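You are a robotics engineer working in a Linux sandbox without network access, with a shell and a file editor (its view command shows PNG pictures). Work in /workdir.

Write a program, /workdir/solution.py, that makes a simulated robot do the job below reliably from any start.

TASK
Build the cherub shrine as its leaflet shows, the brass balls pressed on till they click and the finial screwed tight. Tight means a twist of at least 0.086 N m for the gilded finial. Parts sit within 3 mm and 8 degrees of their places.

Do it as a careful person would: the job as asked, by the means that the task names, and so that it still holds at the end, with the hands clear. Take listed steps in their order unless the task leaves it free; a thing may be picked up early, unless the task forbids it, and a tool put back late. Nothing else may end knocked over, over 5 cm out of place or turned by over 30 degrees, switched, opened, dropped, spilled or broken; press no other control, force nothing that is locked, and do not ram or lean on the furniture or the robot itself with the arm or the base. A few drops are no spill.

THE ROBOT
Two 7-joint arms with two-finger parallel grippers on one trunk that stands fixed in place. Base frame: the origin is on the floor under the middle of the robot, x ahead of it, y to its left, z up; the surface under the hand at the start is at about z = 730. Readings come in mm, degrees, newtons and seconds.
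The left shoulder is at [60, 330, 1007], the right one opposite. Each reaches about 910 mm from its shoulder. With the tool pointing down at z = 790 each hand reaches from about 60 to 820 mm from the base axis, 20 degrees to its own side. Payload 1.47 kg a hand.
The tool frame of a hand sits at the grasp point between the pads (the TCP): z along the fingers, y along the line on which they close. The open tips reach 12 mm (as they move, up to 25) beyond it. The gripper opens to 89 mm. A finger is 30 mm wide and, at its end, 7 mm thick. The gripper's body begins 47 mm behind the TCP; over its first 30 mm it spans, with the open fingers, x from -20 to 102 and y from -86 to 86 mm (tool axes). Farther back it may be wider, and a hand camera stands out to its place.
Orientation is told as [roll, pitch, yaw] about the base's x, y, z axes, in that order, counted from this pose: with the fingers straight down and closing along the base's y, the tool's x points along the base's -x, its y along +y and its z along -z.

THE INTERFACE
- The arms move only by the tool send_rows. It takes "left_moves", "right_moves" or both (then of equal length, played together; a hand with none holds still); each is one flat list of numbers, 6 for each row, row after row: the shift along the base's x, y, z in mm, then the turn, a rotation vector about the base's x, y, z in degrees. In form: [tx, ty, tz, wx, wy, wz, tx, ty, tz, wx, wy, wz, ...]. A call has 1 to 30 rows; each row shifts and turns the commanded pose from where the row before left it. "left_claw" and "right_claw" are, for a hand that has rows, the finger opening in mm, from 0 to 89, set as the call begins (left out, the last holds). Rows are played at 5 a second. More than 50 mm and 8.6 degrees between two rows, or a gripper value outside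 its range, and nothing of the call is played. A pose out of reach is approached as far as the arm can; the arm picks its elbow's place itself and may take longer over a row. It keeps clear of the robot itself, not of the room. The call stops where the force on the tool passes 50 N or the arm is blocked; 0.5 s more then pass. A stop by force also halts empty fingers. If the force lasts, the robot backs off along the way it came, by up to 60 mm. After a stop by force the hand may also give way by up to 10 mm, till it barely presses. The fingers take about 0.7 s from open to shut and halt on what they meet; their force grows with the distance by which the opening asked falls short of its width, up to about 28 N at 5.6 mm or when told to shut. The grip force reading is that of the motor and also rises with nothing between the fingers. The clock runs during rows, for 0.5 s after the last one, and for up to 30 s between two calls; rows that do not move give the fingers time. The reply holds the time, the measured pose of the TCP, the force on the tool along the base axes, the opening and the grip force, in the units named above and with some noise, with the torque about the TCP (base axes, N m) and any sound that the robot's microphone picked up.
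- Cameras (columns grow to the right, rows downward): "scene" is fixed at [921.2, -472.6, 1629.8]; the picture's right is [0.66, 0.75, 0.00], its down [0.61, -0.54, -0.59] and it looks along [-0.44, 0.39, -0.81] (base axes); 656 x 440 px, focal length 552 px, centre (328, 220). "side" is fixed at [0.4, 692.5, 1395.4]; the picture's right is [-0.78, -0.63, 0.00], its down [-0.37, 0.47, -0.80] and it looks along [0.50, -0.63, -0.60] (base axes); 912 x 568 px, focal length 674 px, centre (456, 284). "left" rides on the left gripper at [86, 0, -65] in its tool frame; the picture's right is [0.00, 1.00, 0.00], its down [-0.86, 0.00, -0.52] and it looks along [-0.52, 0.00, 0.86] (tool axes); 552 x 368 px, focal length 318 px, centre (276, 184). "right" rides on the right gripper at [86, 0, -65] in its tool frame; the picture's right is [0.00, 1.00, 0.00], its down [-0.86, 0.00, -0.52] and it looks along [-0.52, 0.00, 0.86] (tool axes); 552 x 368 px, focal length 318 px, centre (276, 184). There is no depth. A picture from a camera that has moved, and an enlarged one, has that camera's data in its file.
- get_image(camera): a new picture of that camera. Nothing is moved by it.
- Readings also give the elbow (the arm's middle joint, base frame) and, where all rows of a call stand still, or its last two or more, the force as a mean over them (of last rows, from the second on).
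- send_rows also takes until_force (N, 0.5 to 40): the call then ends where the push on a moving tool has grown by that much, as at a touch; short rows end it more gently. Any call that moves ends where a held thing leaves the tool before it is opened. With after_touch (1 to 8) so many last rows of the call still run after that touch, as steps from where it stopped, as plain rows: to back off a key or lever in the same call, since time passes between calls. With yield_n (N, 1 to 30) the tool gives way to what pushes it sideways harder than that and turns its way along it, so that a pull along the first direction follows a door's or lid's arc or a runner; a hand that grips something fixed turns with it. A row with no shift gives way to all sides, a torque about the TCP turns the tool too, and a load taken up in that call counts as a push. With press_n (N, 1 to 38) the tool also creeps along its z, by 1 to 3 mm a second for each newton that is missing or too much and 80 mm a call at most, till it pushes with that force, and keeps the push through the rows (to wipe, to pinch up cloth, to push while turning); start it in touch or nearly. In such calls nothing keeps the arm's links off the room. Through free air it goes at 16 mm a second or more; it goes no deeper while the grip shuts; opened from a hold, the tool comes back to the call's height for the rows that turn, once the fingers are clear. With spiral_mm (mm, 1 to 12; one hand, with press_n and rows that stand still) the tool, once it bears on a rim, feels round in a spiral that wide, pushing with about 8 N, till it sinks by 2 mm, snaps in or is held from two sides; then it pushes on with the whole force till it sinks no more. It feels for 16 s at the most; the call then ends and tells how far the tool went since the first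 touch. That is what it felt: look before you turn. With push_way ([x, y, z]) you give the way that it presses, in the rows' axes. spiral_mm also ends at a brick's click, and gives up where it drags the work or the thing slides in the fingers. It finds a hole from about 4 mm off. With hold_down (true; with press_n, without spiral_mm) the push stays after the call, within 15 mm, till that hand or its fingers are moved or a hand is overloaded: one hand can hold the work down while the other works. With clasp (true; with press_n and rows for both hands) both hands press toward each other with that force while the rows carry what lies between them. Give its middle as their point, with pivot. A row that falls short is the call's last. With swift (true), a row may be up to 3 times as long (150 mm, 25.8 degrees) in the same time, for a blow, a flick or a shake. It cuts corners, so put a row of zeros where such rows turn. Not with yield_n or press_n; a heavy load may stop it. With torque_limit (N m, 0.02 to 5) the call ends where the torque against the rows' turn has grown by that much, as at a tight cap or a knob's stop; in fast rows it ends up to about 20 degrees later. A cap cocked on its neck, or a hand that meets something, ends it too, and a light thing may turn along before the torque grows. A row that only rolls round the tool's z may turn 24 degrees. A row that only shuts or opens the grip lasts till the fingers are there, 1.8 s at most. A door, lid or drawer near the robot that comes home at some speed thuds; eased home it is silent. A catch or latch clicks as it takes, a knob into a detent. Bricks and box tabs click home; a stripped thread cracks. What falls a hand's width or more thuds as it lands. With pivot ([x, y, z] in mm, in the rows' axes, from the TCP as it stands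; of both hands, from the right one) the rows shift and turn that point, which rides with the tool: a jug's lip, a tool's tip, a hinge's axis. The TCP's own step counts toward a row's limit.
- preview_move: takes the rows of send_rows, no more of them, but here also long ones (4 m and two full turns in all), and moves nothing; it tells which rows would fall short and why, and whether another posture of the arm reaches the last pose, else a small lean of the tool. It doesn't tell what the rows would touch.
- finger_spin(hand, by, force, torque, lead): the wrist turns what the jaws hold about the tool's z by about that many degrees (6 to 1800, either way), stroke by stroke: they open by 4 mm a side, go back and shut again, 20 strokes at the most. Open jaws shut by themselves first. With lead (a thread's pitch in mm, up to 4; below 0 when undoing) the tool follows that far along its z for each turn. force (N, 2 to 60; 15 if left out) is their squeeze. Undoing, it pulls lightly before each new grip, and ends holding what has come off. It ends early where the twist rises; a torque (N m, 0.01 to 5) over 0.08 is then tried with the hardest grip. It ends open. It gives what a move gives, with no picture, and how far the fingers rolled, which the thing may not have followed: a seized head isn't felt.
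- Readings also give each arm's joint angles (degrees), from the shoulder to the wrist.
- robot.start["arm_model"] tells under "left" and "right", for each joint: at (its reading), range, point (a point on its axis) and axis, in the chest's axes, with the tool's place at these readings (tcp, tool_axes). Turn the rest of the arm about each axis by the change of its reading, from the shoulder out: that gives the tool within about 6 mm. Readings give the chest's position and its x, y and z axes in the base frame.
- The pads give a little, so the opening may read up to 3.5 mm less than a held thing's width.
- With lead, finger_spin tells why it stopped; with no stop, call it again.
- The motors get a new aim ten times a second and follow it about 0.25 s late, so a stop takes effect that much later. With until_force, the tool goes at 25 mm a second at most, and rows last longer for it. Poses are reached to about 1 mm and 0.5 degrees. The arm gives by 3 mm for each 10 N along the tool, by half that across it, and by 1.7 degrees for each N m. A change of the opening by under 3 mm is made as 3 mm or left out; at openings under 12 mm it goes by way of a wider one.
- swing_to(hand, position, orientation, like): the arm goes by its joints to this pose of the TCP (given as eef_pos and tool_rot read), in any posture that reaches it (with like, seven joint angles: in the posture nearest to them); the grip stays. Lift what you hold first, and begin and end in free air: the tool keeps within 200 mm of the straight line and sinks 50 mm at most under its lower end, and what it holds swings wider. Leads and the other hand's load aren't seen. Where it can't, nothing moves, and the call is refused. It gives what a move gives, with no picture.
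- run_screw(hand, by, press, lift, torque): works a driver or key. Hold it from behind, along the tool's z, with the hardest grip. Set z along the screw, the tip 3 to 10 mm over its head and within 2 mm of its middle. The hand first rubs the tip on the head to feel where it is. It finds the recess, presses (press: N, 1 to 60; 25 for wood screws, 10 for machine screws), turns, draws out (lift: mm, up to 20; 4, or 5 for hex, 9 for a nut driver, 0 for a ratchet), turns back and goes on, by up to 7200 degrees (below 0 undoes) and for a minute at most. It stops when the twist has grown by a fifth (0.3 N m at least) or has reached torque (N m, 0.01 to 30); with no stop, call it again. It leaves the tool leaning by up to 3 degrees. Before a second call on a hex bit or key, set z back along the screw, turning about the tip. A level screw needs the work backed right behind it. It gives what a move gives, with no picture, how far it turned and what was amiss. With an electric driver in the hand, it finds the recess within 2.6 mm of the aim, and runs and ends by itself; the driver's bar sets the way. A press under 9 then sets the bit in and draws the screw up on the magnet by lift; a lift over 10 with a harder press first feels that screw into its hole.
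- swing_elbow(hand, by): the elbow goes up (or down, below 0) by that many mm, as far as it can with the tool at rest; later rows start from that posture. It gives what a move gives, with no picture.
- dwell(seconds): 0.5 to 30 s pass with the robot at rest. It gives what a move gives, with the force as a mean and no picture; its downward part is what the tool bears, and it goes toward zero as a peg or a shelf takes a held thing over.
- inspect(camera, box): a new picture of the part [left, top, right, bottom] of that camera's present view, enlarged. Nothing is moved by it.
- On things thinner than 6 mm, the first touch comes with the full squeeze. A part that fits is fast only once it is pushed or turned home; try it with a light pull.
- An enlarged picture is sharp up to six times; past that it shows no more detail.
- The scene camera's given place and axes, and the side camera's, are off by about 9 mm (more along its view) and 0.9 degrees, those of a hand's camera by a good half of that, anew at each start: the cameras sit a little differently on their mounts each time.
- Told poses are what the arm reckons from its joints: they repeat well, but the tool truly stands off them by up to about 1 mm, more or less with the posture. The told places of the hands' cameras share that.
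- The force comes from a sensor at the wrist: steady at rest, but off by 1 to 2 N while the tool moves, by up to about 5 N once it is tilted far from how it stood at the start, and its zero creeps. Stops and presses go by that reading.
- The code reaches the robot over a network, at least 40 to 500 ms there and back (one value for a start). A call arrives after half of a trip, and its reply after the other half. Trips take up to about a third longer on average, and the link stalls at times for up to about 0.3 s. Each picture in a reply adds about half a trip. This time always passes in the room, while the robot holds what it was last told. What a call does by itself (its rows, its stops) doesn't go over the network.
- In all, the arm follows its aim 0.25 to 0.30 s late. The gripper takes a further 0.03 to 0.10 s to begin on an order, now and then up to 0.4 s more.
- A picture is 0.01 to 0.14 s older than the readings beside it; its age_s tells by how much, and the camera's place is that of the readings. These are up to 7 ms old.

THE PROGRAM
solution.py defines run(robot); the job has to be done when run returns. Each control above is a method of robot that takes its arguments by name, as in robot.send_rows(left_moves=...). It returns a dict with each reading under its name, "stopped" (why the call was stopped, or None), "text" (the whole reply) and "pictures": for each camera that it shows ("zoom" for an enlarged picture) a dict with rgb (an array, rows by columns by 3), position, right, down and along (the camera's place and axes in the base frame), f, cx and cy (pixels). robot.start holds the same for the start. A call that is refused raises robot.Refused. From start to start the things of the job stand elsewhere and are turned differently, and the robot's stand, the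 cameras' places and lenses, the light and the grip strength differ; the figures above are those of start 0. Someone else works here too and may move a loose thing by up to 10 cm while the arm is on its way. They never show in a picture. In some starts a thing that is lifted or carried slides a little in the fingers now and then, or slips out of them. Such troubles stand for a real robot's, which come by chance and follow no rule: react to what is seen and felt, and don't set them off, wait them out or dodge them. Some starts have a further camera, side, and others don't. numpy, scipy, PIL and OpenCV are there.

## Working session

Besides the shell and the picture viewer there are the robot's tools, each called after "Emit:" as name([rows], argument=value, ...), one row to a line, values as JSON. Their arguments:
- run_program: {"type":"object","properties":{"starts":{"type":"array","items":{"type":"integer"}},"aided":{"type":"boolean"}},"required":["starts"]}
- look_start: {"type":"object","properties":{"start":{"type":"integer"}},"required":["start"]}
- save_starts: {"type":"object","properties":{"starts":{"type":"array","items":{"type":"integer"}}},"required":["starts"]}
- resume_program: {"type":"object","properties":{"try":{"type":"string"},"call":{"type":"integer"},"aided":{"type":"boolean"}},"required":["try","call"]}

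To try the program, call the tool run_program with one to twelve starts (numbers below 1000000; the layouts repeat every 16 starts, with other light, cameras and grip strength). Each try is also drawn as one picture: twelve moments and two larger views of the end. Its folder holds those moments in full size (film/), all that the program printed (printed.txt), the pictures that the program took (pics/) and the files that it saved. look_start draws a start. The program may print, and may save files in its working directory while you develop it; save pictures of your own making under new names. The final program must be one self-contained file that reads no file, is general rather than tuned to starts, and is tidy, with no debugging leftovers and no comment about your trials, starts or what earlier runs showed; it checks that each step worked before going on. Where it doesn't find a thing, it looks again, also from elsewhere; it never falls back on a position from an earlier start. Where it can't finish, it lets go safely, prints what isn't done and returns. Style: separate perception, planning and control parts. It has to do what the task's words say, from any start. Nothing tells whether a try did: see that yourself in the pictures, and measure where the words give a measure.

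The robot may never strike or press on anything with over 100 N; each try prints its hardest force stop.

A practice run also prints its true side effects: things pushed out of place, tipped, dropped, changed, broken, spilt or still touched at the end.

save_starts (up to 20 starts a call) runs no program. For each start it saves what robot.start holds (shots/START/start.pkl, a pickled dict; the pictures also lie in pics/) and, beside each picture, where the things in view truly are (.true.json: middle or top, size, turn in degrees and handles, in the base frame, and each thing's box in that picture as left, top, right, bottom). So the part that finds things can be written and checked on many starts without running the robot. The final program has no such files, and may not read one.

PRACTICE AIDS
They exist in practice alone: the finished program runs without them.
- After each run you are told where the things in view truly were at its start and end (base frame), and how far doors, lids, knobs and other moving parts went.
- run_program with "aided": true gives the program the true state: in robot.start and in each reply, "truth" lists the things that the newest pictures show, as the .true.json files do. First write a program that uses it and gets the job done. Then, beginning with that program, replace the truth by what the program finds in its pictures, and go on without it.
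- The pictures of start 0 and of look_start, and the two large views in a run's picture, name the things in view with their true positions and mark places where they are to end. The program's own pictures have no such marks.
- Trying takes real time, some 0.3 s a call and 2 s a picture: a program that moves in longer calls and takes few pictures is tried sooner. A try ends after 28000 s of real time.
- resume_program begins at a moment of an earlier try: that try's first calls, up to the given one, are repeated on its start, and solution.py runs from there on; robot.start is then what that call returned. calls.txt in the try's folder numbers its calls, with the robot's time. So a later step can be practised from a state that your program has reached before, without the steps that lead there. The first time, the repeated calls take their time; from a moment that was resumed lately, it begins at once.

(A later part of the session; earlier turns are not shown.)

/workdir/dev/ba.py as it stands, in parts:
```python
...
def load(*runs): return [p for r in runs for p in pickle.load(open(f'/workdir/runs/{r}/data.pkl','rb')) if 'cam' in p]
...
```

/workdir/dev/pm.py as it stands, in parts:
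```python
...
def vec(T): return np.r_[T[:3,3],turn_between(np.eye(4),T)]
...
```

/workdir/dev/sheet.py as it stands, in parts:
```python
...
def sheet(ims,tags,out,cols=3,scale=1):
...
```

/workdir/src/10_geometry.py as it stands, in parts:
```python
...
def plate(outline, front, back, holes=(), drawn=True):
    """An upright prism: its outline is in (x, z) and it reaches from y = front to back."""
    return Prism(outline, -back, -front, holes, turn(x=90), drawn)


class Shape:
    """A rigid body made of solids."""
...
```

```bash
cd /workdir; cat dev/lib.py dev/pm.py dev/base.py dev/e3.py dev/sheet.py
```

```text
import glob,sys,pickle,time,os
sys.path.insert(0,'/workdir/dev')
for _f in sorted(glob.glob('/workdir/src/*.py')): exec(compile(open(_f).read(),_f,'exec'))
from sheet import sheet,gam
np.set_printoptions(precision=2,suppress=True,linewidth=170)
def rectify(p,T,xr,yr,s,g=0.6,tick=10):
    X,Y=np.meshgrid(np.arange(xr[0],xr[1],1/s),np.arange(yr[1],yr[0],-1/s))
    W=transform(inverse(p['T'])@T,np.stack([X,Y,0*X],-1))
    uv=W[...,:2]/W[...,2:]*p['f']+[p['cx']-.5,p['cy']-.5]
    im=gam(cv2.remap(p['rgb'],uv.astype('f'),None,cv2.INTER_CUBIC),g); o=im.copy()
    for x in range(-1000,1000,tick):
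        if xr[0]<x<xr[1]:
            u=int(round((x-xr[0])*s)); o[:,u]=(255,0,0) if x==0 else (0,255,255)
            if x%(2*tick)==0: cv2.putText(im,str(x),(u-8,im.shape[0]-3),0,.35,(255,0,0),1)
        if yr[0]<x<yr[1]:
            v=int(round((yr[1]-x)*s)); o[v]=(255,0,0) if x==0 else (0,255,255)
            if x%(2*tick)==0: cv2.putText(im,str(x),(0,v+3),0,.35,(255,0,0),1)
    return cv2.addWeighted(im,.8,o,.2,0)
"""parametric models + joint fit of dims, poses and camera mounts"""
from lib import *
from base import rpy
def rod(r,z0,z1,x,y,c=1.2,d=1.5): return Lathe([(0,z0),(r,z0),(r,z1-d),(r-c,z1),(0,z1)],shift(x,y),sides=24)
def box(w,d,z0,z1,x=0,y=0,**k): return Prism(rectangle(w,d,x,y),z0,z1,**k)
def plinth(bw=190,bd=140,bh=10,gw=185,gd=135,gh=12,w=180,d=130,h=20,rx=68,ry=50,rf=-10,rr=2.4,rt=70,px=66,py=-50,pr=2,pt=27,sw=37.4,sd=9.4,sy=-52):
    return Shape(box(bw,bd,0,bh),box(gw,gd,bh,gh),box(w,d,gh,h,holes=[rectangle(sw,sd,0,sy)]),*[rod(rr,h,rt,s*rx,y) for s in(-1,1) for y in(ry,rf)],*[rod(pr,h,pt,s*px,py,.8,1) for s in(-1,1)])
def deck(w=164,d=84,h=12,fl=4,rw=97,rd=52,ry=8,sw=95.4,sd=10.4,sy=-26,hr=3.2,hx=70,hy=30,li=72,lo=80,lw=14,ls=24,lt=30,lm=28.3):
    H=[oval(2*hr,2*hr,a*hx,b*hy) for a in(-1,1) for b in(-1,1)]
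    L=[(-lw,h),(lw,h),(lw,ls),(lw/2,lm),(0,lt),(-lw/2,lm),(-lw,ls)]
    return Shape(box(w,d,0,h,holes=[rectangle(rw,rd,0,ry),rectangle(sw,sd,0,sy)]+H),box(110,76,0,fl,drawn=False),*[Prism(L,li,lo,pose=turn(z=a)@turn(x=90)) for a in(90,-90)])
def case(fw=94,ft=121,bw=86,bt=117,d=25,so=70,si=42,sw=13,sy=2,sb=80,st=98,hw=15.2,hd=7.2,hx=59,cr=10,cz=122,cb=120,cy=0,ur=2.8,ut=148):
    S=[plate(arch(fw,0,ft),-d,-d+.01),plate(arch(bw,0,bt),d-.01,d),plate(arch(bw,0,bt),-d,d,drawn=False)]
    return Shape(*S,*[box(so-si,sw,sb,st,s*(so+si)/2,sy,holes=[rectangle(hw,hd,s*hx,sy)]) for s in(-1,1)],Lathe([(0,cb),(cr,cb),(cr,cz),(0,cz)],shift(y=cy)),rod(ur,cz,ut,0,cy,1,1))
def leg(r=10.5,e=4,n=8.6,nz=6,b1=9.9,b=10.4,h=30,hr=2.9,c=.4):
    half=[(hr,0),(r-c,0),(r,1),(r,e),(n,nz),(b1,10.5)]
    return Shape(Lathe(half+[(b,h/2)]+[(a,h-z) for a,z in half[::-1]]))
def finial(r=12.8,c=.6,h=12,n=3.8,nz=19,b=5.3,bz=23,t=.8,tz=33.3,hr=3.2):
    return Shape(Lathe([(0,12),(hr,12),(hr,0),(r-c,0),(r,1.5),(r,h),(n,nz),(b,bz),(t,tz),(0,tz)]))
def cup(r=11,fr=11,fz=1.7,s=6,sz=5,s2=7,s2z=9,bz=11,h=23,ch=8.3,br=7.4,fl=13):
    return Shape(Lathe([(0,7.5),(2.4,7.5),(2.4,0),(fr,0),(fr,fz),(s,sz),(s2,s2z),(r,bz),(r,h),(ch,h),(br,h-1),(br,fl),(0,fl)]))
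def ball(c=7.5,cz=2,r1=9,z1=5.5,r2=9.8,z2=9,r3=9.8,z3=13,r4=8,z4=17.5,r5=4.5,z5=20.3,h=21.2):
    return Shape(Lathe([(0,10),(2.5,10),(2.5,0),(c,0),(c,cz),(r1,z1),(r2,z2),(r3,z3),(r4,z4),(r5,z5),(0,h)]))
def candle(r=7,z1=40.5,r2=5,z2=43.5,z3=45,h=49):
    return Shape(Lathe([(0,0),(r,0),(r,z1),(r2,z2),(.5,z3),(.5,h),(0,h)]))
def cog(r=16,ri=10.5,t=3,hr=7.7,h=12,b=3.3,c=.7):
    return Shape(Lathe([(ri,0),(r,0),(r,t),(ri,t)]),Lathe([(b,0),(hr,0),(hr,h-c),(hr-c,h),(b,h)]))
def medal(w=56,h=32,cz=28,t=2.5,tw=36,td=8,th=13,gw=52,gh=29,iw=47.5,ih=26,gt=3.2):
    return Shape(plate(oval(w,h,0,cz,40),-t,t),box(tw,td,0,th),plate(oval(gw,gh,0,cz,40),-gt,-t,holes=[oval(iw,ih,0,cz,40)]))
def panel(w=94,h=131,f=-1.7,b=1.7,fw=94,fd=9,fh=8):
    return Shape(plate(arch(w,fh,h),f,b),box(fw,fd,0,fh),plate(oval(80,70,0,50),-10,0,drawn=False))
W0=np.array([(-32,14.2),(-19,13.6),(-9.5,16.2),(-4.2,13.7),(-.5,20.3),(7.5,21.3),(8.8,27.5),(18,30.7),(18.2,37.3),(27.7,43.8),(25.8,49.8),(35,64.2),(15.5,61.5),(-4.7,57.5),(-19.5,48.7),(-29.2,33.3)])
W0=(W0-(-26.1,.35))@turn(z=3)[:2,:2].T
def wing(t=2.5,tw=14,td=6,th=14,**k):
    return Shape(plate([(k.get('x%d'%i,x),k.get('z%d'%i,z)) for i,(x,z) in enumerate(W0)],-t,t),box(tw,td,0,th))
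def stand(w=50,d=20,h=8,hw=37,hd=9): return Shape(box(w,d,0,h,holes=[rectangle(hw,hd)]))
def fingers(gap=88.7,inner=1.3,outer=6,w=15,tip=0,c=3.5,bw=7.5,bo=12,bt=8,ln=38):
    z=np.sqrt(55**2-((gap-18)/2)**2)-30+tip; a=np.linspace(0,np.pi/2,5)
    cor=np.c_[w-c+c*np.cos(a),z-c+c*np.sin(a)]
    O=np.r_[[(-w,z-ln),(w,z-ln)],cor,cor[::-1]*(-1,1)]; g=gap/2
    a=np.linspace(0,np.pi,9); Bk=np.r_[[(-bw,z-ln-8),(bw,z-ln-8)],np.c_[bw*np.cos(a),z-bt-bw+bw*np.sin(a)]]
    return Shape(*[s for y in(1,-1) for s in(plate(O,*sorted((y*(g+inner),y*(g+outer)))),plate(Bk,*sorted((y*(g+outer),y*(g+bo)))))])
import inspect
def defaults(fn):
    d={k:v.default for k,v in inspect.signature(fn).parameters.items() if v.default is not inspect._empty}
    if fn is wing:
        for i,(x,z) in enumerate(W0): d['x%d'%i]=x; d['z%d'%i]=z
    return d
def view_of(p,doubt=.3):
    v=View(p,doubt=doubt); v.pose=p['T'].copy(); v.tag=p['tag']; v.cam=p['cam']; return v
def draw(view,bodies,hiders=(),g=.65,crop=None,n=700):
    im=gam(view.rgb,g); k=1; o=np.zeros(2)
    if crop:
        uv=view.project(np.concatenate([b.corners for b in bodies])); lo,hi=np.maximum(uv.min(0),0),np.minimum(uv.max(0),im.shape[1::-1]); c=(lo+hi)/2
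        k=min(crop[0]/(hi-lo+16)[0],crop[1]/(hi-lo+16)[1]); o=np.array(crop)/2-k*c
        im=cv2.warpAffine(im,np.c_[k*np.eye(2),o],crop,flags=cv2.INTER_CUBIC)
    for b in bodies:
        t=Trace(b,view,[x for x in list(bodies)+list(hiders) if x is not b],n); t.search(b.pose,.25); s=t.support(b.pose)
        for u,q in zip(view.project(t.origins)*k+o,s):
            u=np.round(u).astype(int)
            if 0<=u[0]<im.shape[1] and 0<=u[1]<im.shape[0]: im[u[1],u[0]]=(0,60,255) if q>.4 else (255,0,0)
    return im[::-1,::-1]
def joint(items,free_cam=False,spreads=(1.2,.8,.6,.4,.3,.25,.2,.2,.2),n=900,dsig=1.5):
    """items: dict(fn,dims,free,pose,slack,views,hiders)"""
    views=list({id(v):v for it in items for v in it['views']}.values()); drift={id(v):np.zeros(3) for v in views}; cams=sorted({v.cam for v in views})
    idx={};sig=[];N=0
    def add(k,s):
        nonlocal N; idx[k]=np.arange(N,N+len(s)); N+=len(s); sig.extend(s)
    for i,it in enumerate(items):
        it['dims']={**defaults(it['fn']),**it.get('dims',{})}
        it['free']=it.get('free',[k for k in it['dims'] if k not in it.get('fix','').split()])
        add(('p',i),it['slack']); add(('d',i),[dsig]*len(it['free']))
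    for v in views: add(id(v),[v.doubt]*3)
    for c in cams: add(c,[3,3,3,.5,.5,.5] if free_cam else [1e-5]*6)
    prior=1/np.maximum(sig,1e-4)**2; x=np.zeros(N)
    for sp in spreads:
        H=np.diag(prior); g=-prior*x
        for it in items: it['body']=Body(it['fn'](**it['dims']),it['pose'])
        for i,it in enumerate(items):
            b=it['body']; E=b.shape.edges
            D=[(it['fn'](**{**it['dims'],k:it['dims'][k]+.01}).edges-E)[:,:2]/.01 for k in it['free']]; sup=[]
            for v in it['views']:
                t=Trace(b,v,[items[j]['body'] for j in it.get('hiders',[])],n); T=shift(*drift[id(v)])@b.pose
                if not len(t.points): continue
                t.search(T,sp); m,w=t.misses(T); sup.append(t.support(T).mean())
                e=E[:,1]-E[:,0]; u=np.clip(((t.points@e.T)-(E[:,0]*e).sum(1))/((e*e).sum(1)+1e-12),0,1)
                k=length(t.points[:,None]-E[:,0]-u[...,None]*e).argmin(1); u=u[np.arange(len(k)),k][:,None]
                sl=t.sides@b.pose[:3,:3]
                Jd=np.array([((d[k,0]*(1-u)+d[k,1]*u)*sl).sum(1) for d in D]).reshape(len(D),len(k)).T
                J=np.c_[t.sides,np.radians(np.cross(t.origins-b.pose[:3,3],t.sides)),Jd,t.sides,-t.sides@v.pose[:3,:3],-np.radians(np.cross(t.origins-v.eye,t.sides))@v.pose[:3,:3]]
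                own=np.r_[idx['p',i],idx['d',i],idx[id(v)],idx[v.cam]]; W=J.T*w/(4*t.spread**2)
                H[np.ix_(own,own)]+=W@J; g[own]+=W@m
            it['sup']=np.array(sup)
        dx=np.linalg.solve(H,g); x+=dx
        for i,it in enumerate(items):
            d=dx[idx['p',i]]; it['pose']=shift(*d[:3])@turned(it['pose'],d[3:])
            for k,d in zip(it['free'],dx[idx['d',i]]): it['dims'][k]+=d
        for v in views: drift[id(v)]+=dx[idx[id(v)]]; d=dx[idx[v.cam]]; v.pose=v.pose@shift(*d[:3])@turn(*d[3:])
    sd=np.sqrt(np.diag(inverse(H)))
    for i,it in enumerate(items):
        it['body']=Body(it['fn'](**it['dims']),it['pose'])
        print(it['fn'].__name__,it['pose'][:3,3],'yaw %.2f tilt %.2f'%(yaw_of(it['pose']),angle_between(it['pose'][:3,2],UP)),'sup %.2f'%it['sup'].mean(),' '.join('%s=%.2f%s'%(k,it['dims'][k],'?' if s>.4 else '') for k,s in zip(it['free'],sd[idx['d',i]])))
    print('drift rms',np.std(list(drift.values()),axis=0))
    for v in views: v.pose=shift(*-drift[id(v)])@v.pose
    return {c:x[idx[c]] for c in cams}
NOM=shift(86,0,-65)@turn(y=-31.1)@turn(z=90)
def tool_of(p):
    T=View(p).pose@inverse(NOM); T[:3,3]=p['read'][p['cam']+'_eef_pos']; return T
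def view2(p,corr,doubt=.3):
    v=View(p,doubt=doubt); v.tool=tool_of(p); v.pose=v.tool@NOM@corr; v.tag=p['tag']; v.cam=p['cam']; v.gap=p['read'][p['cam']+'_finger_gap']; return v
def vec(T): return np.r_[T[:3,3],turn_between(np.eye(4),T)]
def mat(x): return shift(*x[:3])@turn(*x[3:])
import numpy as np, time, pickle
from scipy.spatial.transform import Rotation as Rot
R0=np.diag([-1.,1,-1])
def rpy(r,p,y): return Rot.from_euler('xyz',[r,p,y],degrees=True).as_matrix()@R0
def rv(v): return Rot.from_rotvec(v,degrees=True).as_matrix()
CAM=np.array([86.,0,-65]); ALONG=np.array([-0.516,0,0.8566])
class B:
    def __init__(s,robot):
        s.robot=robot; s.r=robot.start; s.pics=[]
    def pose(s,h): return np.array(s.r[h+'_eef_pos']),rpy(*s.r[h+'_tool_rot'])
    def move(s,h,p,R=None,claw=None,step=40,ang=8,**kw):
        p0,Rc=s.pose(h)
        if R is None: R=Rc
        d=np.array(p)-p0; w=Rot.from_matrix(R@Rc.T).as_rotvec(degrees=True)
        n=int(max(np.linalg.norm(d)/step,np.linalg.norm(w)/ang))+1
        row=list(d/n)+list(w/n)
        while n>0:
            k=min(n,30); n-=k
            a={h+'_moves':[float(x) for x in row]*k}
            if claw is not None: a[h+'_claw']=claw
            t=time.time(); t0=s.r['time_s']
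            s.r=s.robot.send_rows(**a,**kw)
            if s.r['stopped']: break
        p1,R1=s.pose(h)
        print('move',h,np.round(p1,1),'err',np.round(p1-p,1),np.round(Rot.from_matrix(R1@R.T).as_rotvec(degrees=True),2),s.r['stopped'],'sim %.1f real %.1f'%(s.r['time_s']-t0,time.time()-t))
        return s.r
    def pic(s,cam,tag,at=None,zoom=1):
        if at is None:
            r=s.robot.get_image(camera=cam); p=r['pictures'][cam]
        else:
            if cam in('left','right'):
                p0,R=s.pose(cam); c=p0+R@CAM; al=R@ALONG; ri=R[:,1]; do=np.cross(al,ri); f,cx,cy=318.2,276,184
            else:
                q=s.robot.start['pictures'][cam]; c,al,ri,do,f,cx,cy=[q[k] for k in('position','along','right','down','f','cx','cy')]
            d=np.array(at)-c; u=cx+f*(d@ri)/(d@al); v=cy+f*(d@do)/(d@al)
            w,hh=cx/zoom,cy/zoom
            u=np.clip(u,w,2*cx-w); v=np.clip(v,hh,2*cy-hh)
            box=[int(round(x)) for x in(u-w,v-hh,u+w,v+hh)]
            r=s.robot.inspect(camera=cam,box=box); p=r['pictures']['zoom']; p['box']=box
        p=dict(p); p['tag']=tag; p['cam']=cam; p['read']={k:v for k,v in s.r.items() if k not in('pictures','text','truth')}; p['truth']=r.get('truth'); p['keys']=list(r)
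        s.pics.append(p); return p
    def save(s): pickle.dump(s.pics,open('data.pkl','wb'))
    def view(s,h,at,R,dist,tag,zoom=1,off=0):
        al=R@rv([0,off,0])@ALONG
        s.move(h,np.array(at)-al*dist-R@CAM,R)
        s.r=s.robot.dwell(seconds=0.5)
        return s.pic(h,tag,at if zoom>1 else None,zoom)
def both(b,goals,claw=None):
    rows={};n=1
    for h,(p,R) in goals.items():
        p0,Rc=b.pose(h); d=np.array(p)-p0; w=Rot.from_matrix(R@Rc.T).as_rotvec(degrees=True)
        rows[h]=np.r_[d,w]; n=max(n,int(max(np.linalg.norm(d)/45,np.linalg.norm(w)/8))+1)
    a={h+'_moves':[float(x) for x in r/n]*n+[0.]*6 for h,r in rows.items()}
    if claw is not None: a.update({h+'_claw':claw for h in rows})
    b.r=b.robot.send_rows(**a)
    print([np.round(b.pose(h)[0]-goals[h][0]).tolist() for h in goals],b.r['stopped'])
def tile(b,h,tag,box):
    p=dict(b.robot.inspect(camera=h,box=box)['pictures']['zoom']); p['tag']=tag; p['cam']=h; p['box']=box
    p['read']={k:v for k,v in b.r.items() if k not in('pictures','text','truth')}; b.pics.append(p)
def run(robot):
    b=B(robot); t0=time.time()
    pan=[t for t in robot.start['truth'] if t['name']=='cherub panel'][0]['centre']
    bx,by=pan[0]-122,pan[1]+300
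    def goal(cx,cy,ax,yaw=0,z=1140):
        pitch=31-np.degrees(np.arctan2(ax-cx,z-740)); R=rpy(0,pitch,yaw)
        return np.array([cx,cy,z])-R@CAM,R
    try:
        far=min(bx,490)
        for i,(cx,ax,yl,yr) in enumerate([(bx-180,bx-40,370,-120),(bx-180,bx-40,120,-370),(far,bx+170,120,-400),(far,bx+170,420,-120)]):
            both(b,{'left':goal(cx,by+yl,ax),'right':goal(cx,by+yr,ax)})
            for h in('left','right'):
                for k,box in enumerate([[0,0,276,184],[276,0,552,184],[0,184,276,368],[276,184,552,368]]): tile(b,h,'sv%d%s%d'%(i,h[0],k),box)
        both(b,{'left':goal(400,by+330,640,-35),'right':goal(400,by-330,640,35)},claw=25)
        for h in('left','right'):
            tile(b,h,'fc'+h[0],[150,200,402,368]); tile(b,h,'rot0'+h[0],[92,0,460,245])
        both(b,{'left':goal(450,by+90,640,70),'right':goal(450,by-130,640,-70)},claw=89)
        for h in('left','right'):
            tile(b,h,'rot1'+h[0],[92,0,460,245])
        b.pic('scene','scene')
    finally: b.save()
    print('real',time.time()-t0)
import pickle,sys,re,numpy as np,cv2
def sheet(ims,tags,out,cols=3,scale=1):
    h=max(i.shape[0] for i in ims); w=max(i.shape[1] for i in ims)
    rows=(len(ims)+cols-1)//cols
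    M=np.zeros((rows*h,cols*w,3),np.uint8)
    for k,(im,t) in enumerate(zip(ims,tags)):
        im=np.ascontiguousarray(im).copy()
        if im.ndim==2: im=cv2.cvtColor(im,cv2.COLOR_GRAY2RGB)
        cv2.putText(im,str(t),(3,14),0,0.5,(0,0,0),3); cv2.putText(im,str(t),(3,14),0,0.5,(255,255,0),1)
        M[(k//cols)*h:(k//cols)*h+im.shape[0],(k%cols)*w:(k%cols)*w+im.shape[1]]=im
    if scale!=1: M=cv2.resize(M,None,fx=scale,fy=scale,interpolation=cv2.INTER_AREA if scale<1 else cv2.INTER_CUBIC)
    cv2.imwrite(out,M[...,::-1])
def gam(im,g): return (255*(im/255.)**g).astype(np.uint8)
if __name__=='__main__':
    P=pickle.load(open(sys.argv[1]+'/data.pkl','rb'))
    P=[p for p in P if re.match(sys.argv[2],p['tag'])]
    a=sys.argv[3:]+[None]*3
    sheet([gam(p['rgb'][::-1,::-1],float(a[2] or 1)) for p in P],[p['tag'] for p in P],'/tmp/s.png',int(a[0] or 3),float(a[1] or 1))
```

View /workdir/start0/pics/000_side.png

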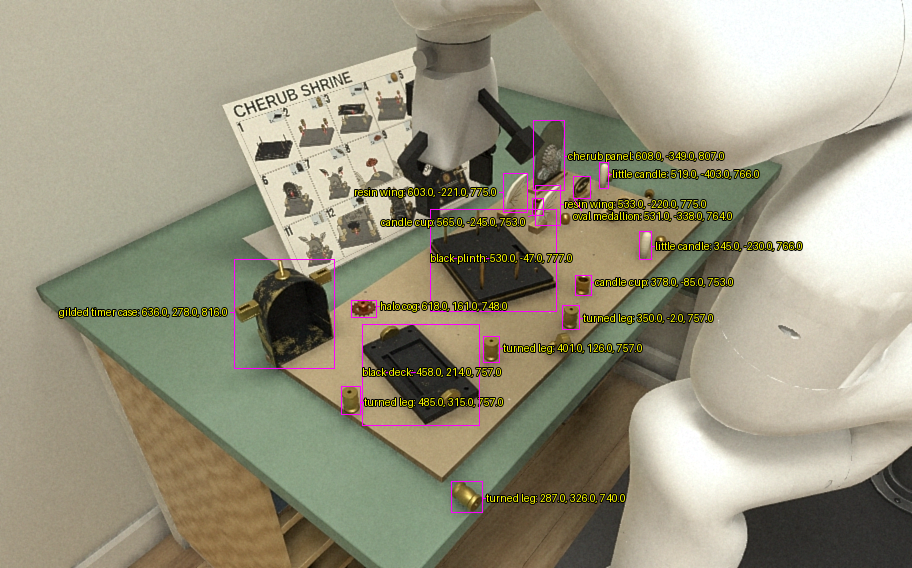

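```bash
cd /workdir; ls runs runs/* | head -60; ls shots/0 shots/0/pics; cat shots/0/pics/*scene*.true.json | head -60
```

```text
runs:
002_start0
003_start0
004_start0
005_start0
005_start1
005_start10
005_start11
005_start2
005_start3
005_start4
005_start5

runs/002_start0:
calls.txt
film
film.png
pics
printed.txt
solution.py

runs/003_start0:
calls.txt
data.pkl
film
film.png
pics
printed.txt
solution.py

runs/004_start0:
calls.txt
data.pkl
film
film.png
pics
printed.txt
solution.py

runs/005_start0:
calls.txt
data.pkl
film
film.png
pics
printed.txt
solution.py

runs/005_start1:
calls.txt
data.pkl
film
film.png
pics
printed.txt
solution.py

runs/005_start10:
calls.txt
data.pkl
shots/0:
pics
start.pkl

shots/0/pics:
000_left.json
000_left.png
000_left.true.json
000_right.json
000_right.png
000_right.true.json
000_scene.json
000_scene.png
000_scene.true.json
000_side.json
000_side.png
000_side.true.json
{"time_s": 0.0, "things": [{"name": "black plinth", "centre": [530.0, -47.0, 777.0], "size": [190.0, 140.0, 70.0], "yaw": -27.0, "tilt": 0, "foot_top_z": [742.0, 812.0], "box": [319, 195, 415, 299]}, {"name": "turned leg", "centre": [350.0, -2.0, 757.0], "size": [21.0, 21.0, 30.0], "yaw": -106.0, "tilt": 0, "foot_top_z": [742.0, 772.0], "box": [318, 171, 328, 188]}, {"name": "turned leg", "centre": [401.0, 126.0, 757.0], "size": [21.0, 21.0, 30.0], "yaw": 95.0, "tilt": 0, "foot_top_z": [742.0, 772.0], "box": [378, 156, 389, 172]}, {"name": "turned leg", "centre": [485.0, 315.0, 757.0], "size": [21.0, 21.0, 30.0], "yaw": 76.0, "tilt": 0, "foot_top_z": [742.0, 772.0], "box": [465, 135, 478, 151]}, {"name": "turned leg", "centre": [287.0, 326.0, 740.0], "size": [21.0, 21.0, 30.0], "yaw": 85.0, "tilt": 90, "foot_top_z": [726.0, 755.0], "box": [403, 94, 417, 108]}, {"name":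 "black deck", "centre": [458.0, 214.0, 757.0], "size": [164.0, 84.0, 30.0], "yaw": 164.0, "tilt": 0, "foot_top_z": [742.0, 772.0], "box": [396, 129, 468, 196]}, {"name": "gilded timer case", "centre": [636.0, 278.0, 816.0], "size": [140.0, 50.0, 148.0], "yaw": -100.0, "tilt": 0, "foot_top_z": [742.0, 890.0], "box": [489, 146, 558, 213]}, {"name": "cherub panel", "centre": [608.0, -349.0, 807.0], "size": [94.0, 16.0, 131.0], "yaw": -91.0, "tilt": 0, "foot_top_z": [742.0, 873.0], "box": [235, 339, 289, 399]}, {"name": "resin wing", "centre": [603.0, -221.0, 775.0], "size": [65.0, 6.0, 68.0], "yaw": -91.0, "tilt": 3, "foot_top_z": [739.0, 811.0], "box": [304, 309, 336, 329]}, {"name": "candle cup", "centre": [565.0, -245.0, 753.0], "size": [22.0, 22.0, 23.0], "yaw": 52.0, "tilt": 0, "foot_top_z": [742.0, 765.0], "box": [290, 312, 303, 329]}, {"name": "little candle", "centre": [345.0, -230.0, 766.0], "size": [14.0, 14.0, 49.0], "yaw": 93.0, "tilt": 0, "foot_top_z": [742.0, 791.0], "box": [226, 225, 237, 243]}, {"name": "resin wing", "centre": [533.0, -220.0, 775.0], "size": [65.0, 6.0, 68.0], "yaw": -91.0, "tilt": 3, "foot_top_z": [739.0, 811.0], "box": [279, 282, 312, 300]}, {"name": "candle cup", "centre": [378.0, -85.0, 753.0], "size": [22.0, 22.0, 23.0], "yaw": -155.0, "tilt": 0, "foot_top_z": [742.0, 765.0], "box": [295, 201, 306, 217]}, {"name": "little candle", "centre": [519.0, -403.0, 766.0], "size": [14.0, 14.0, 49.0], "yaw": 27.0, "tilt": 0, "foot_top_z": [742.0, 791.0], "box": [199, 345, 212, 363]}, {"name": "halo cog", "centre": [618.0, 161.0, 748.0], "size": [37.0, 37.0, 12.0], "yaw": 108.0, "tilt": 0, "foot_top_z": [742.0, 754.0], "box": [461, 213, 480, 229]}, {"name": "oval medallion", "centre": [531.0, -338.0, 764.0], "size": [56.0, 8.0, 44.0], "yaw": -91.0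, "tilt": 0, "foot_top_z": [742.0, 786.0], "box": [227, 324, 255, 348]}]}
```

```bash
cd /workdir/dev; cat > /tmp/a.py <<'E'
from lib import *
import json
for s in range(16):
    T={}
    for f in glob.glob(f'/workdir/shots/{s}/pics/*.true.json'):
        for t in json.load(open(f))['things']: T[(t['name'],tuple(t['centre']))]=t
    g=lambda n:[(int(t['centre'][0]),int(t['centre'][1]),int(t['yaw']))+((int(t['tilt']),) if t['tilt']>10 else ()) for k,t in T.items() if n in k[0]]
    print(s,'plinth',g('plinth'),'panel',g('panel'),'deck',g('deck'),'case',g('case'))
ims=[];tags=[]
for s in (1,3,10):
    P={p['tag']:p for p in pickle.load(open(f'sv{s}.pkl','rb'))}
    for k in('sv0l','sv1r'):
        t=[P[k+str(i)]['rgb'] for i in range(4)]
        ims.append(np.vstack([np.hstack(t[:2]),np.hstack(t[2:])])); tags.append(f'{s} {k}')
sheet(ims,tags,'/tmp/s.png',2,.8)
E
PYTHONPATH=. python3 /tmp/a.py
```

```text
Traceback (most recent call last):
  File "/tmp/a.py", line 1, in <module>
    from lib import *
  File "/workdir/dev/lib.py", line 3, in <module>
    for _f in sorted(glob.glob('/workdir/src/*.py')): exec(compile(open(_f).read(),_f,'exec'))
                                                      ~~~~^^^^^^^^^^^^^^^^^^^^^^^^^^^^^^^^^^^^
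  File "/workdir/src/00_head.py", line 7, in <module>
    import cv2
ModuleNotFoundError: No module named 'cv2'
```

View /tmp/s.png

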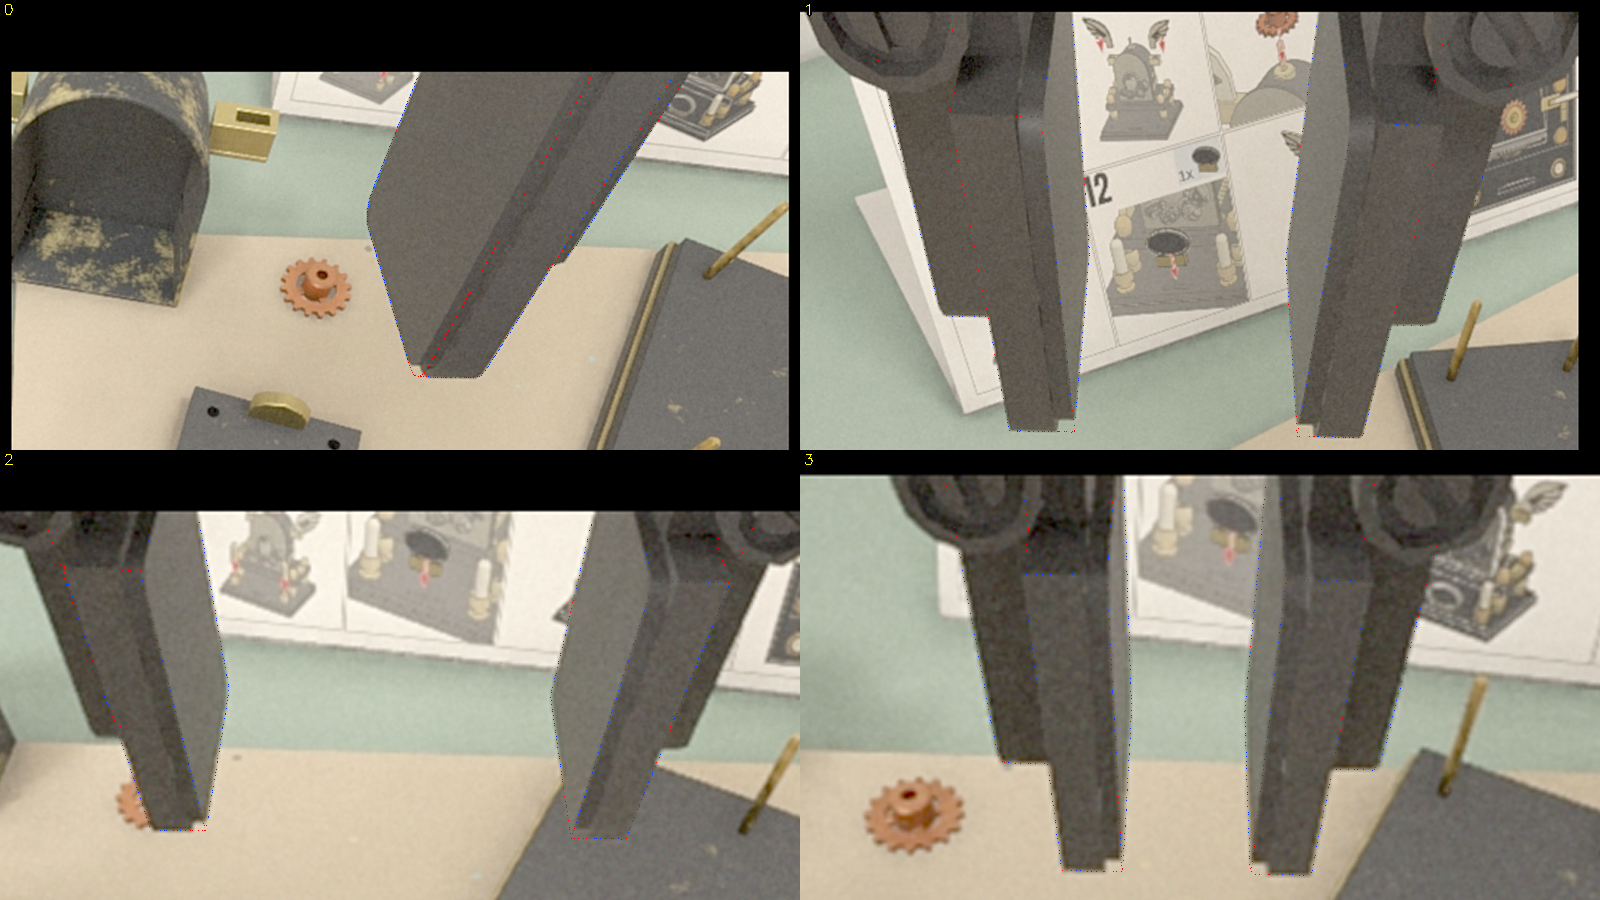

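```bash
cd /workdir/dev; echo $PYTHONPATH; python3 - < /tmp/a.py
```

```text
0 plinth [(530, -47, -27)] panel [(608, -349, -91)] deck [(458, 214, 164)] case [(636, 278, -100)]
1 plinth [(525, 50, -90)] panel [(617, -250, -90)] deck [(446, 289, 10)] case [(634, 394, 62)]
2 plinth [(475, -100, -90)] panel [(567, -400, -90)] deck [(324, 97, 175)] case [(599, 206, 100)]
3 plinth [(575, 50, -90)] panel [(667, -250, -90)] deck [(495, 417, -88)] case [(815, 352, 79, 90)]
4 plinth [(620, -19, -169)] panel [(767, -300, -90)] deck [(591, 299, -8)] case [(738, 199, -1)]
5 plinth [(606, 28, -10)] panel [(667, -250, -90)] deck [(513, 308, -15)] case [(591, 540, -174, 90)]
6 plinth [(525, -48, -91)] panel [(613, -349, -91)] deck [(483, 178, -91)] case [(592, 182, -107)]
7 plinth [(475, -50, -90)] panel [(567, -350, -90)] deck [(430, 175, -90)] case [(573, 281, -73)]
8 plinth [(472, 100, -89)] panel [(567, -199, -89)] deck [(424, 324, -89)] case [(556, 434, 31)]
9 plinth [(475, 100, -90)] panel [(567, -200, -90)] deck [(430, 325, -90)] case [(592, 445, 135)]
10 plinth [(478, 3, -89)] panel [(617, -300, -90)] deck [(480, 225, -90)] case [(579, 489, 179, 90)]
11 plinth [(475, 100, -90)] panel [(567, -200, -90)] deck [(430, 325, -90)] case [(598, 467, 172)]
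12 plinth [(448, 87, -5)] panel [(617, -200, -90)] deck [(480, 325, -90)] case [(657, 385, 145)]
13 plinth [(537, 29, 2)] panel [(617, -250, -90)] deck [(480, 275, -90)] case [(615, 384, 11)]
14 plinth [(396, 18, 13)] panel [(617, -250, -90)] deck [(514, 337, 93)] case [(602, 335, -90)]
15 plinth [(487, -61, 180)] panel [(667, -350, -90)] deck [(530, 175, -90)] case [(684, 276, -22)]
```

View /tmp/s.png

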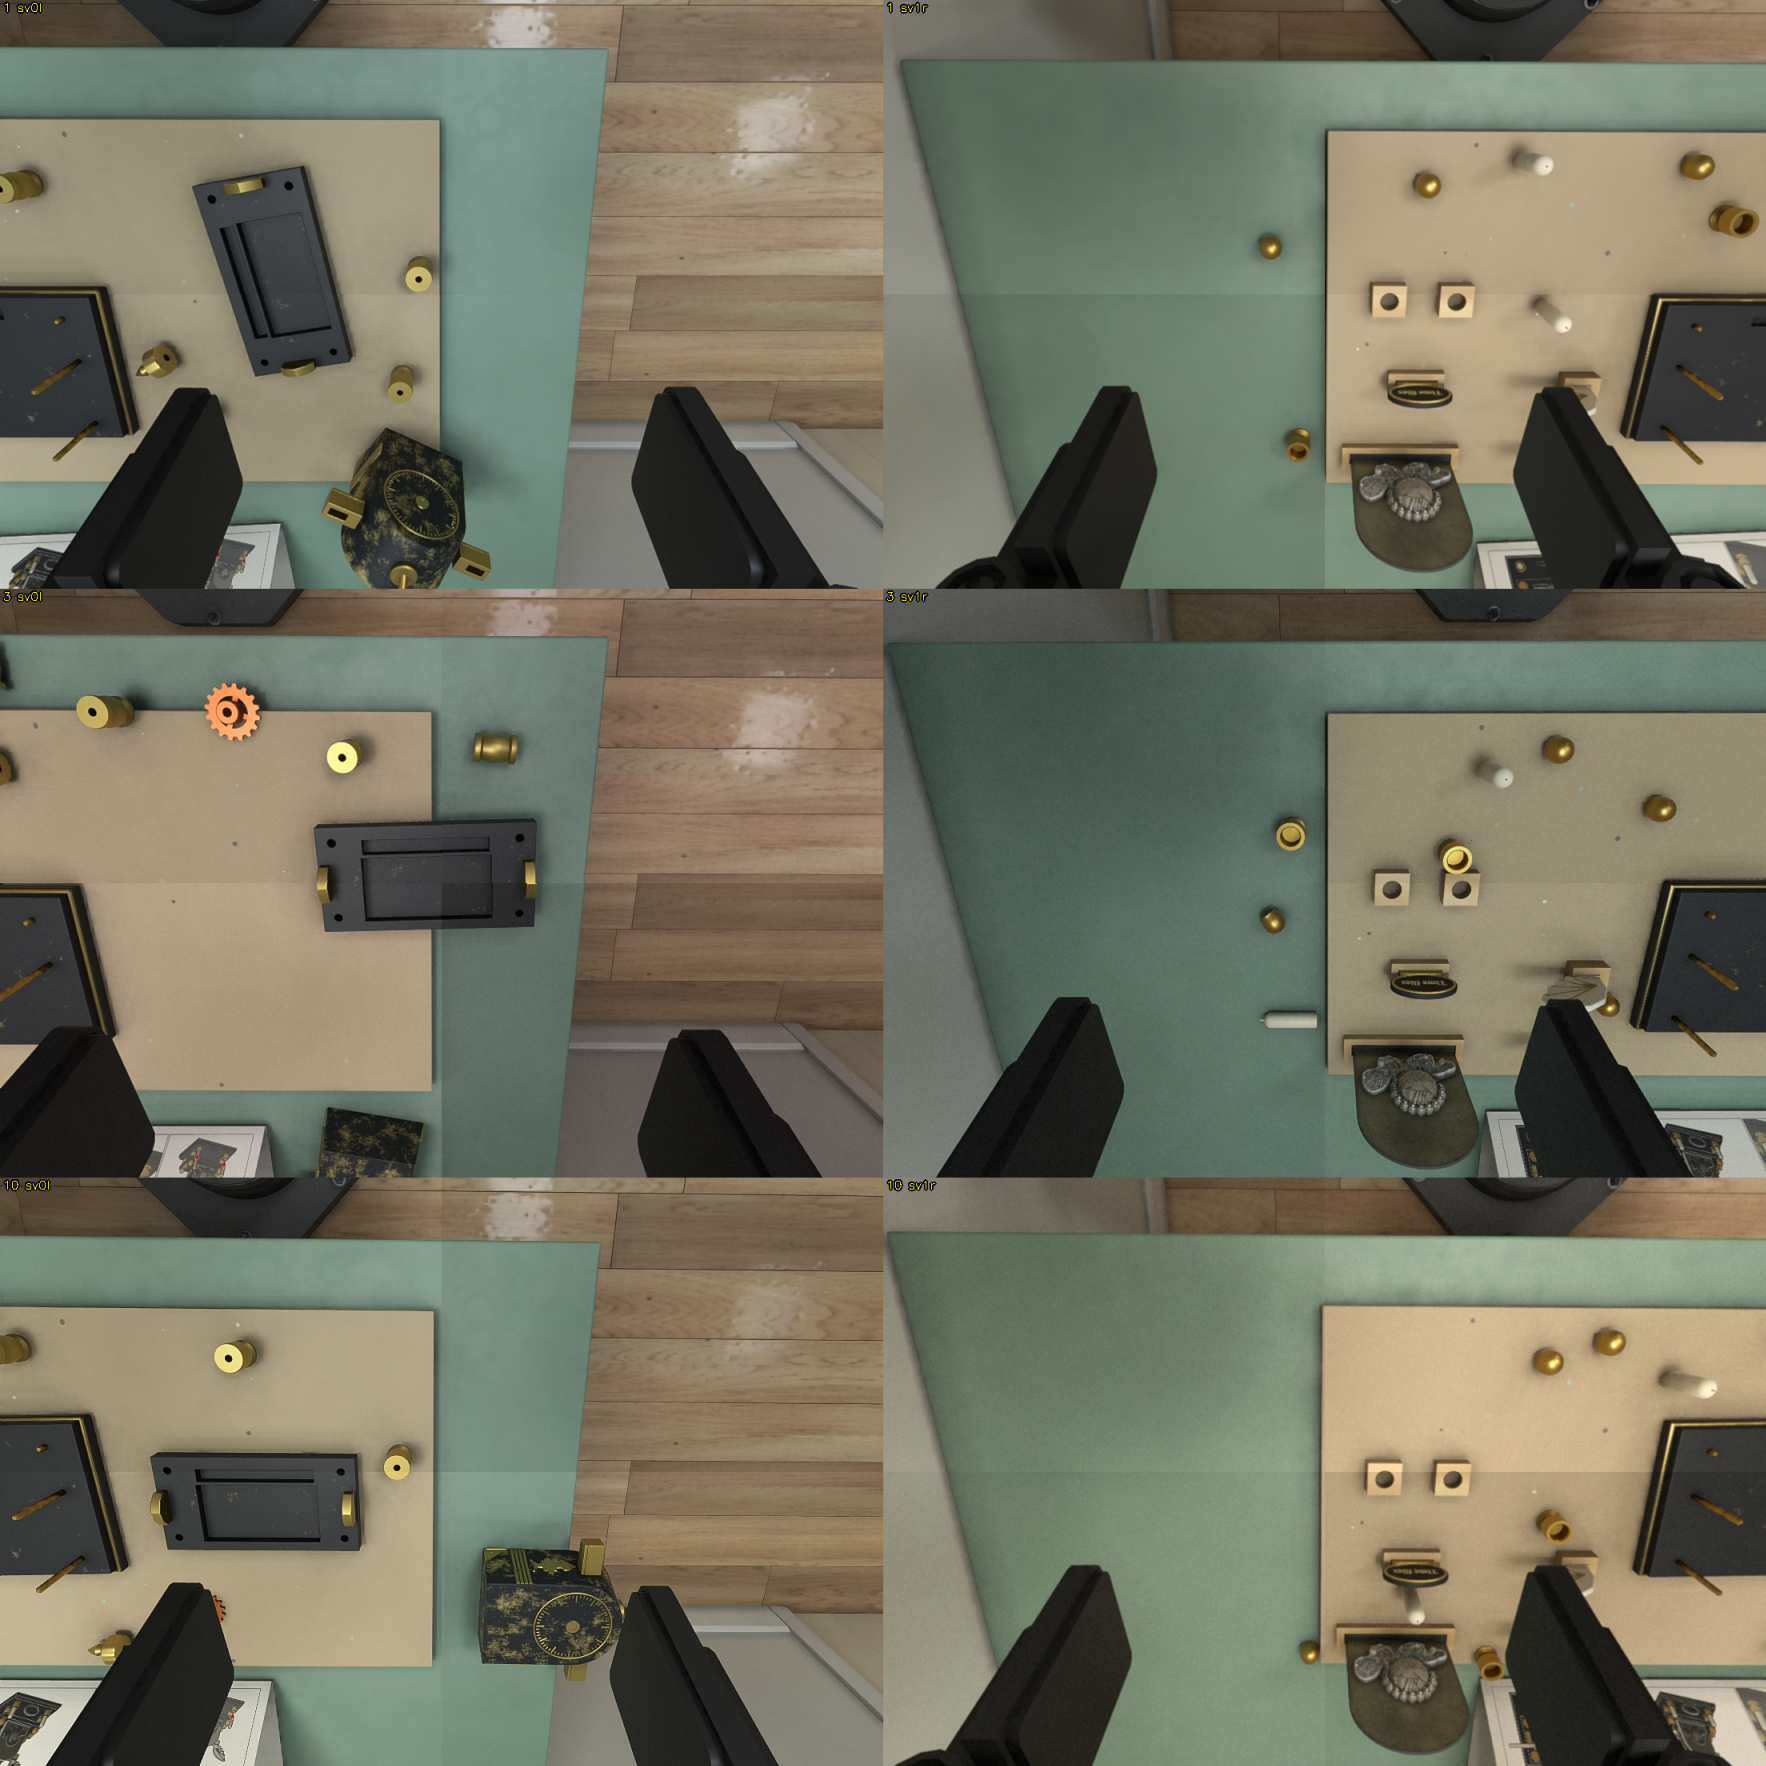

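```bash
cd /workdir/dev; cat >> pm.py <<'E'
def tipz(gap): return np.sqrt(55**2-((gap-18)/2)**2)-30
def rounded(w,lo,hi,c):
    a=np.linspace(0,np.pi/2,4); cor=np.c_[w-c+c*np.cos(a),hi-c+c*np.sin(a)]
    return np.r_[[(-w,lo),(w,lo)],cor,cor[::-1]*(-1,1)]
def finger(inner=0,mid=2,outer=7.4,w=15,tip=0,c=3.5,pw=14,pt=-1,pc=3,pl=-36,bw=8.3,bo=14,bt=-7,ln=-38,bc=6):
    "one finger, origin at nominal tip on inner face, +y outward"
    return Shape(plate(rounded(pw,pl,pt,pc),inner,mid),plate(rounded(w,ln,tip,c),mid,outer),plate(rounded(bw,ln-8,bt,bc),outer,bo))
E
cat > /tmp/a.py <<'E'
from pm import *
P=pickle.load(open('cal0.pkl','rb')); C=pickle.load(open('C0.pkl','rb'))
print({k:vec(v) for k,v in C.items()})
for p in P:
    if p['tag'][:2] in('fi','fc') and 'finial' not in p['tag']: print(p['tag'],p['cam'],p['read'][p['cam']+'_finger_gap'],p.get('box'))
print([p['tag']+p['cam'][0] for p in P if not p['tag'].startswith('sv')])
E
python3 - < /tmp/a.py
```

```text
{'left': array([ 1.23, -4.52, -0.58, -0.22, -0.27, -1.07]), 'right': array([ 1.6 ,  1.3 ,  0.4 ,  0.2 ,  0.15, -0.11])}
fing89 left 88.7 None
fing70 left 70.1 None
fing50 left 49.9 None
fing30 left 30.1 None
fing15 left 14.9 None
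fing0 left 0.0 None
fcl left 24.8 [150, 200, 402, 368]
fcr right 24.8 [150, 200, 402, 368]
['cal0l', 'cal1l', 'cal2l', 'cal3l', 'cal4l', 'cal5l', 'cal6l', 'cal7l', 'fing89l', 'fing70l', 'fing50l', 'fing30l', 'fing15l', 'fing0l', 'leg0l', 'leg1l', 'leg2l', 'finial0l', 'finial1l', 'finial2l', 'lleg0l', 'lleg1l', 'lleg2l', 'cog0l', 'cog1l', 'cog2l', 'cup0l', 'cup1l', 'cup2l', 'deck0l', 'deck1l', 'deck2l', 'deck3l', 'deck4l', 'plinth0l', 'plinth1l', 'plinth2l', 'plinth3l', 'plinth4l', 'case0l', 'case1l', 'case2l', 'case3l', 'case4l', 'ball0r', 'ball1r', 'candle0r', 'candle1r', 'med0r', 'med1r', 'med2r', 'med3r', 'wing0r', 'wing1r', 'wing2r', 'wing3r', 'panel0r', 'panel1r', 'panel2r', 'rack0r', 'rack1r', 'rack2r', 'rack3r', 'leafallr', 'hand0r', 'tip0r', 'arm0r', 'hand1r', 'tip1r', 'arm1r', 'hand2r', 'tip2r', 'hand3r', 'tip3r', 'hand4r', 'tip4r', 'hand5r', 'tip5r', 'fcll', 'rot0ll', 'fcrr', 'rot0rr', 'rot1ll', 'rot1rr', 'scenes']
```

```bash
cd /workdir/dev; cat > /tmp/a.py <<'E'
from pm import *
for s in (0,4,7):
    S=pickle.load(open(f'../shots/{s}/start.pkl','rb'))
    if s==0: print(S['arm_model']); print(S['text'][:1500])
    print({k:v for k,v in S.items() if k not in('pictures','text','arm_model') and ('pos' in k or 'joint' in k or 'axes' in k)})
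E
python3 - < /tmp/a.py; python3 sheet.py ../runs/004_start0 'hand|arm' 3 1 .6
```

```text
{'left': {'at': [39.49, -13.07, -13.72, 122.86, -3.27, 69.86, -152.73], 'range': [[-175.0, 175.0], [-116.0, 118.0], [-175.0, 175.0], [-3.0, 181.0], [-175.0, 175.0], [-95.0, 178.0], [-175.0, 175.0]], 'point': [[60.0, 330.0, 0.0], [60.0, 330.0, 0.0], [8.9, 372.1, 285.4], [55.1, 350.1, 296.9], [366.8, 194.7, 251.7], [366.8, 194.7, 251.7], [434.4, 159.9, 154.8]], 'axis': [[0.0, 0.0, -1.0], [0.6359, 0.7718, 0.0], [0.1745, -0.1438, -0.9741], [0.4394, 0.8967, -0.0536], [-0.8348, 0.4297, 0.3441], [0.4576, 0.8891, -0.0001], [-0.0001, 0.0002, 1.0]], 'slides': [False, False, False, False, False, False, False], 'tcp': [434.4, 159.9, 5.0], 'tool_axes': [[-1.0, -0.0006, -0.0001], [-0.0006, 1.0, -0.0002], [0.0001, -0.0002, -1.0]]}, 'right': {'at': [97.84, -42.07, -58.18, 113.33, -34.78, 91.74, -133.6], 'range': [[-175.0, 175.0], [-116.0, 118.0], [-175.0, 175.0], [-3.0, 181.0], [-175.0, 175.0], [-95.0, 178.0], [-175.0, 175.0]], 'point': [[60.0, -330.0, 0.0], [60.0, -330.0, 0.0], [86.8, -524.5, 217.5], [128.2, -498.1, 236.0], [394.4, -281.4, 310.1], [394.4, -281.4, 310.1], [446.8, -226.3, 213.1]], 'axis': [[0.0, 0.0, 1.0], [-0.9906, -0.1365, 0.0], [0.0914, -0.6638, 0.7423], [-0.6083, 0.5529, 0.5694], [0.6877, 0.7254, 0.0304], [-0.7257, 0.688, -0.001], [0.0007, -0.0007, -1.0]], 'slides': [False, False, False, False, False, False, False], 'tcp': [446.9, -226.4, 63.3], 'tool_axes': [[-1.0, -0.0021, -0.0007], [-0.0021, 1.0, -0.0007], [0.0007, -0.0007, -1.0]]}}
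time_s: 0.0
left_eef_pos: [434.3, 160.1, 1011.9]
left_tool_rot: [0.0, 0.0, 0.1]
left_force: [0.0, 0.0, 0.0]
left_wrist_torque: [0.0, 0.0, 0.0]
left_finger_gap: 88.7
left_grip_force: 0.0
left_joint angles: [39.5, -13.1, -13.7, 122.9, -3.3, 69.9, -152.7]
left_elbow: [54.9, 350.0, 1303.9]
right_eef_pos: [447.1, -226.2, 1070.3]
right_tool_rot: [0.0, 0.0, 0.1]
right_force: [0.0, 0.0, 0.0]
right_wrist_torque: [0.0, 0.0, 0.0]
right_finger_gap: 88.7
right_grip_force: 0.1
right_joint angles: [97.8, -42.1, -58.2, 113.3, -34.8, 91.7, -133.6]
right_elbow: [127.9, -498.1, 1243.0]
chest position: [0.0, -0.2, 1006.7]
chest axes: [[1.0, 0.0004, 0.0], [-0.0004, 1.0, 0.0], [0.0, 0.0, 1.0]]
{'left_eef_pos': [434.3, 160.1, 1011.9], 'left_joint angles': [39.5, -13.1, -13.7, 122.9, -3.3, 69.9, -152.7], 'right_eef_pos': [447.1, -226.2, 1070.3], 'right_joint angles': [97.8, -42.1, -58.2, 113.3, -34.8, 91.7, -133.6], 'chest position': [0.0, -0.2, 1006.7], 'chest axes': [[1.0, 0.0004, 0.0], [-0.0004, 1.0, 0.0], [0.0, 0.0, 1.0]]}
{'left_eef_pos': [436.4, 154.2, 1071.4], 'left_joint angles': [40.0, -12.7, -13.2, 112.8, -2.9, 79.6, -152.3], 'right_eef_pos': [418.3, -198.2, 1042.4], 'right_joint angles': [81.2, -31.6, -48.2, 122.6, -23.4, 80.5, -138.3], 'chest position': [-0.0, 0.0, 1007.0], 'chest axes': [[1.0, 0.0004, 0.0], [-0.0004, 1.0, 0.0], [0.0, 0.0, 1.0]]}
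{'left_eef_pos': [455.2, 83.9, 1003.6], 'left_joint angles': [27.5, -2.0, 4.4, 113.1, 0.2, 68.9, -148.2], 'right_eef_pos': [472.0, -326.8, 1021.2], 'right_joint angles': [69.7, -27.7, -57.9, 120.4, -23.9, 76.4, -159.0], 'chest position': [-0.1, 0.1, 1007.0], 'chest axes': [[1.0, 0.0004, 0.0], [-0.0004, 1.0, 0.0], [0.0, 0.0, 1.0]]}
```

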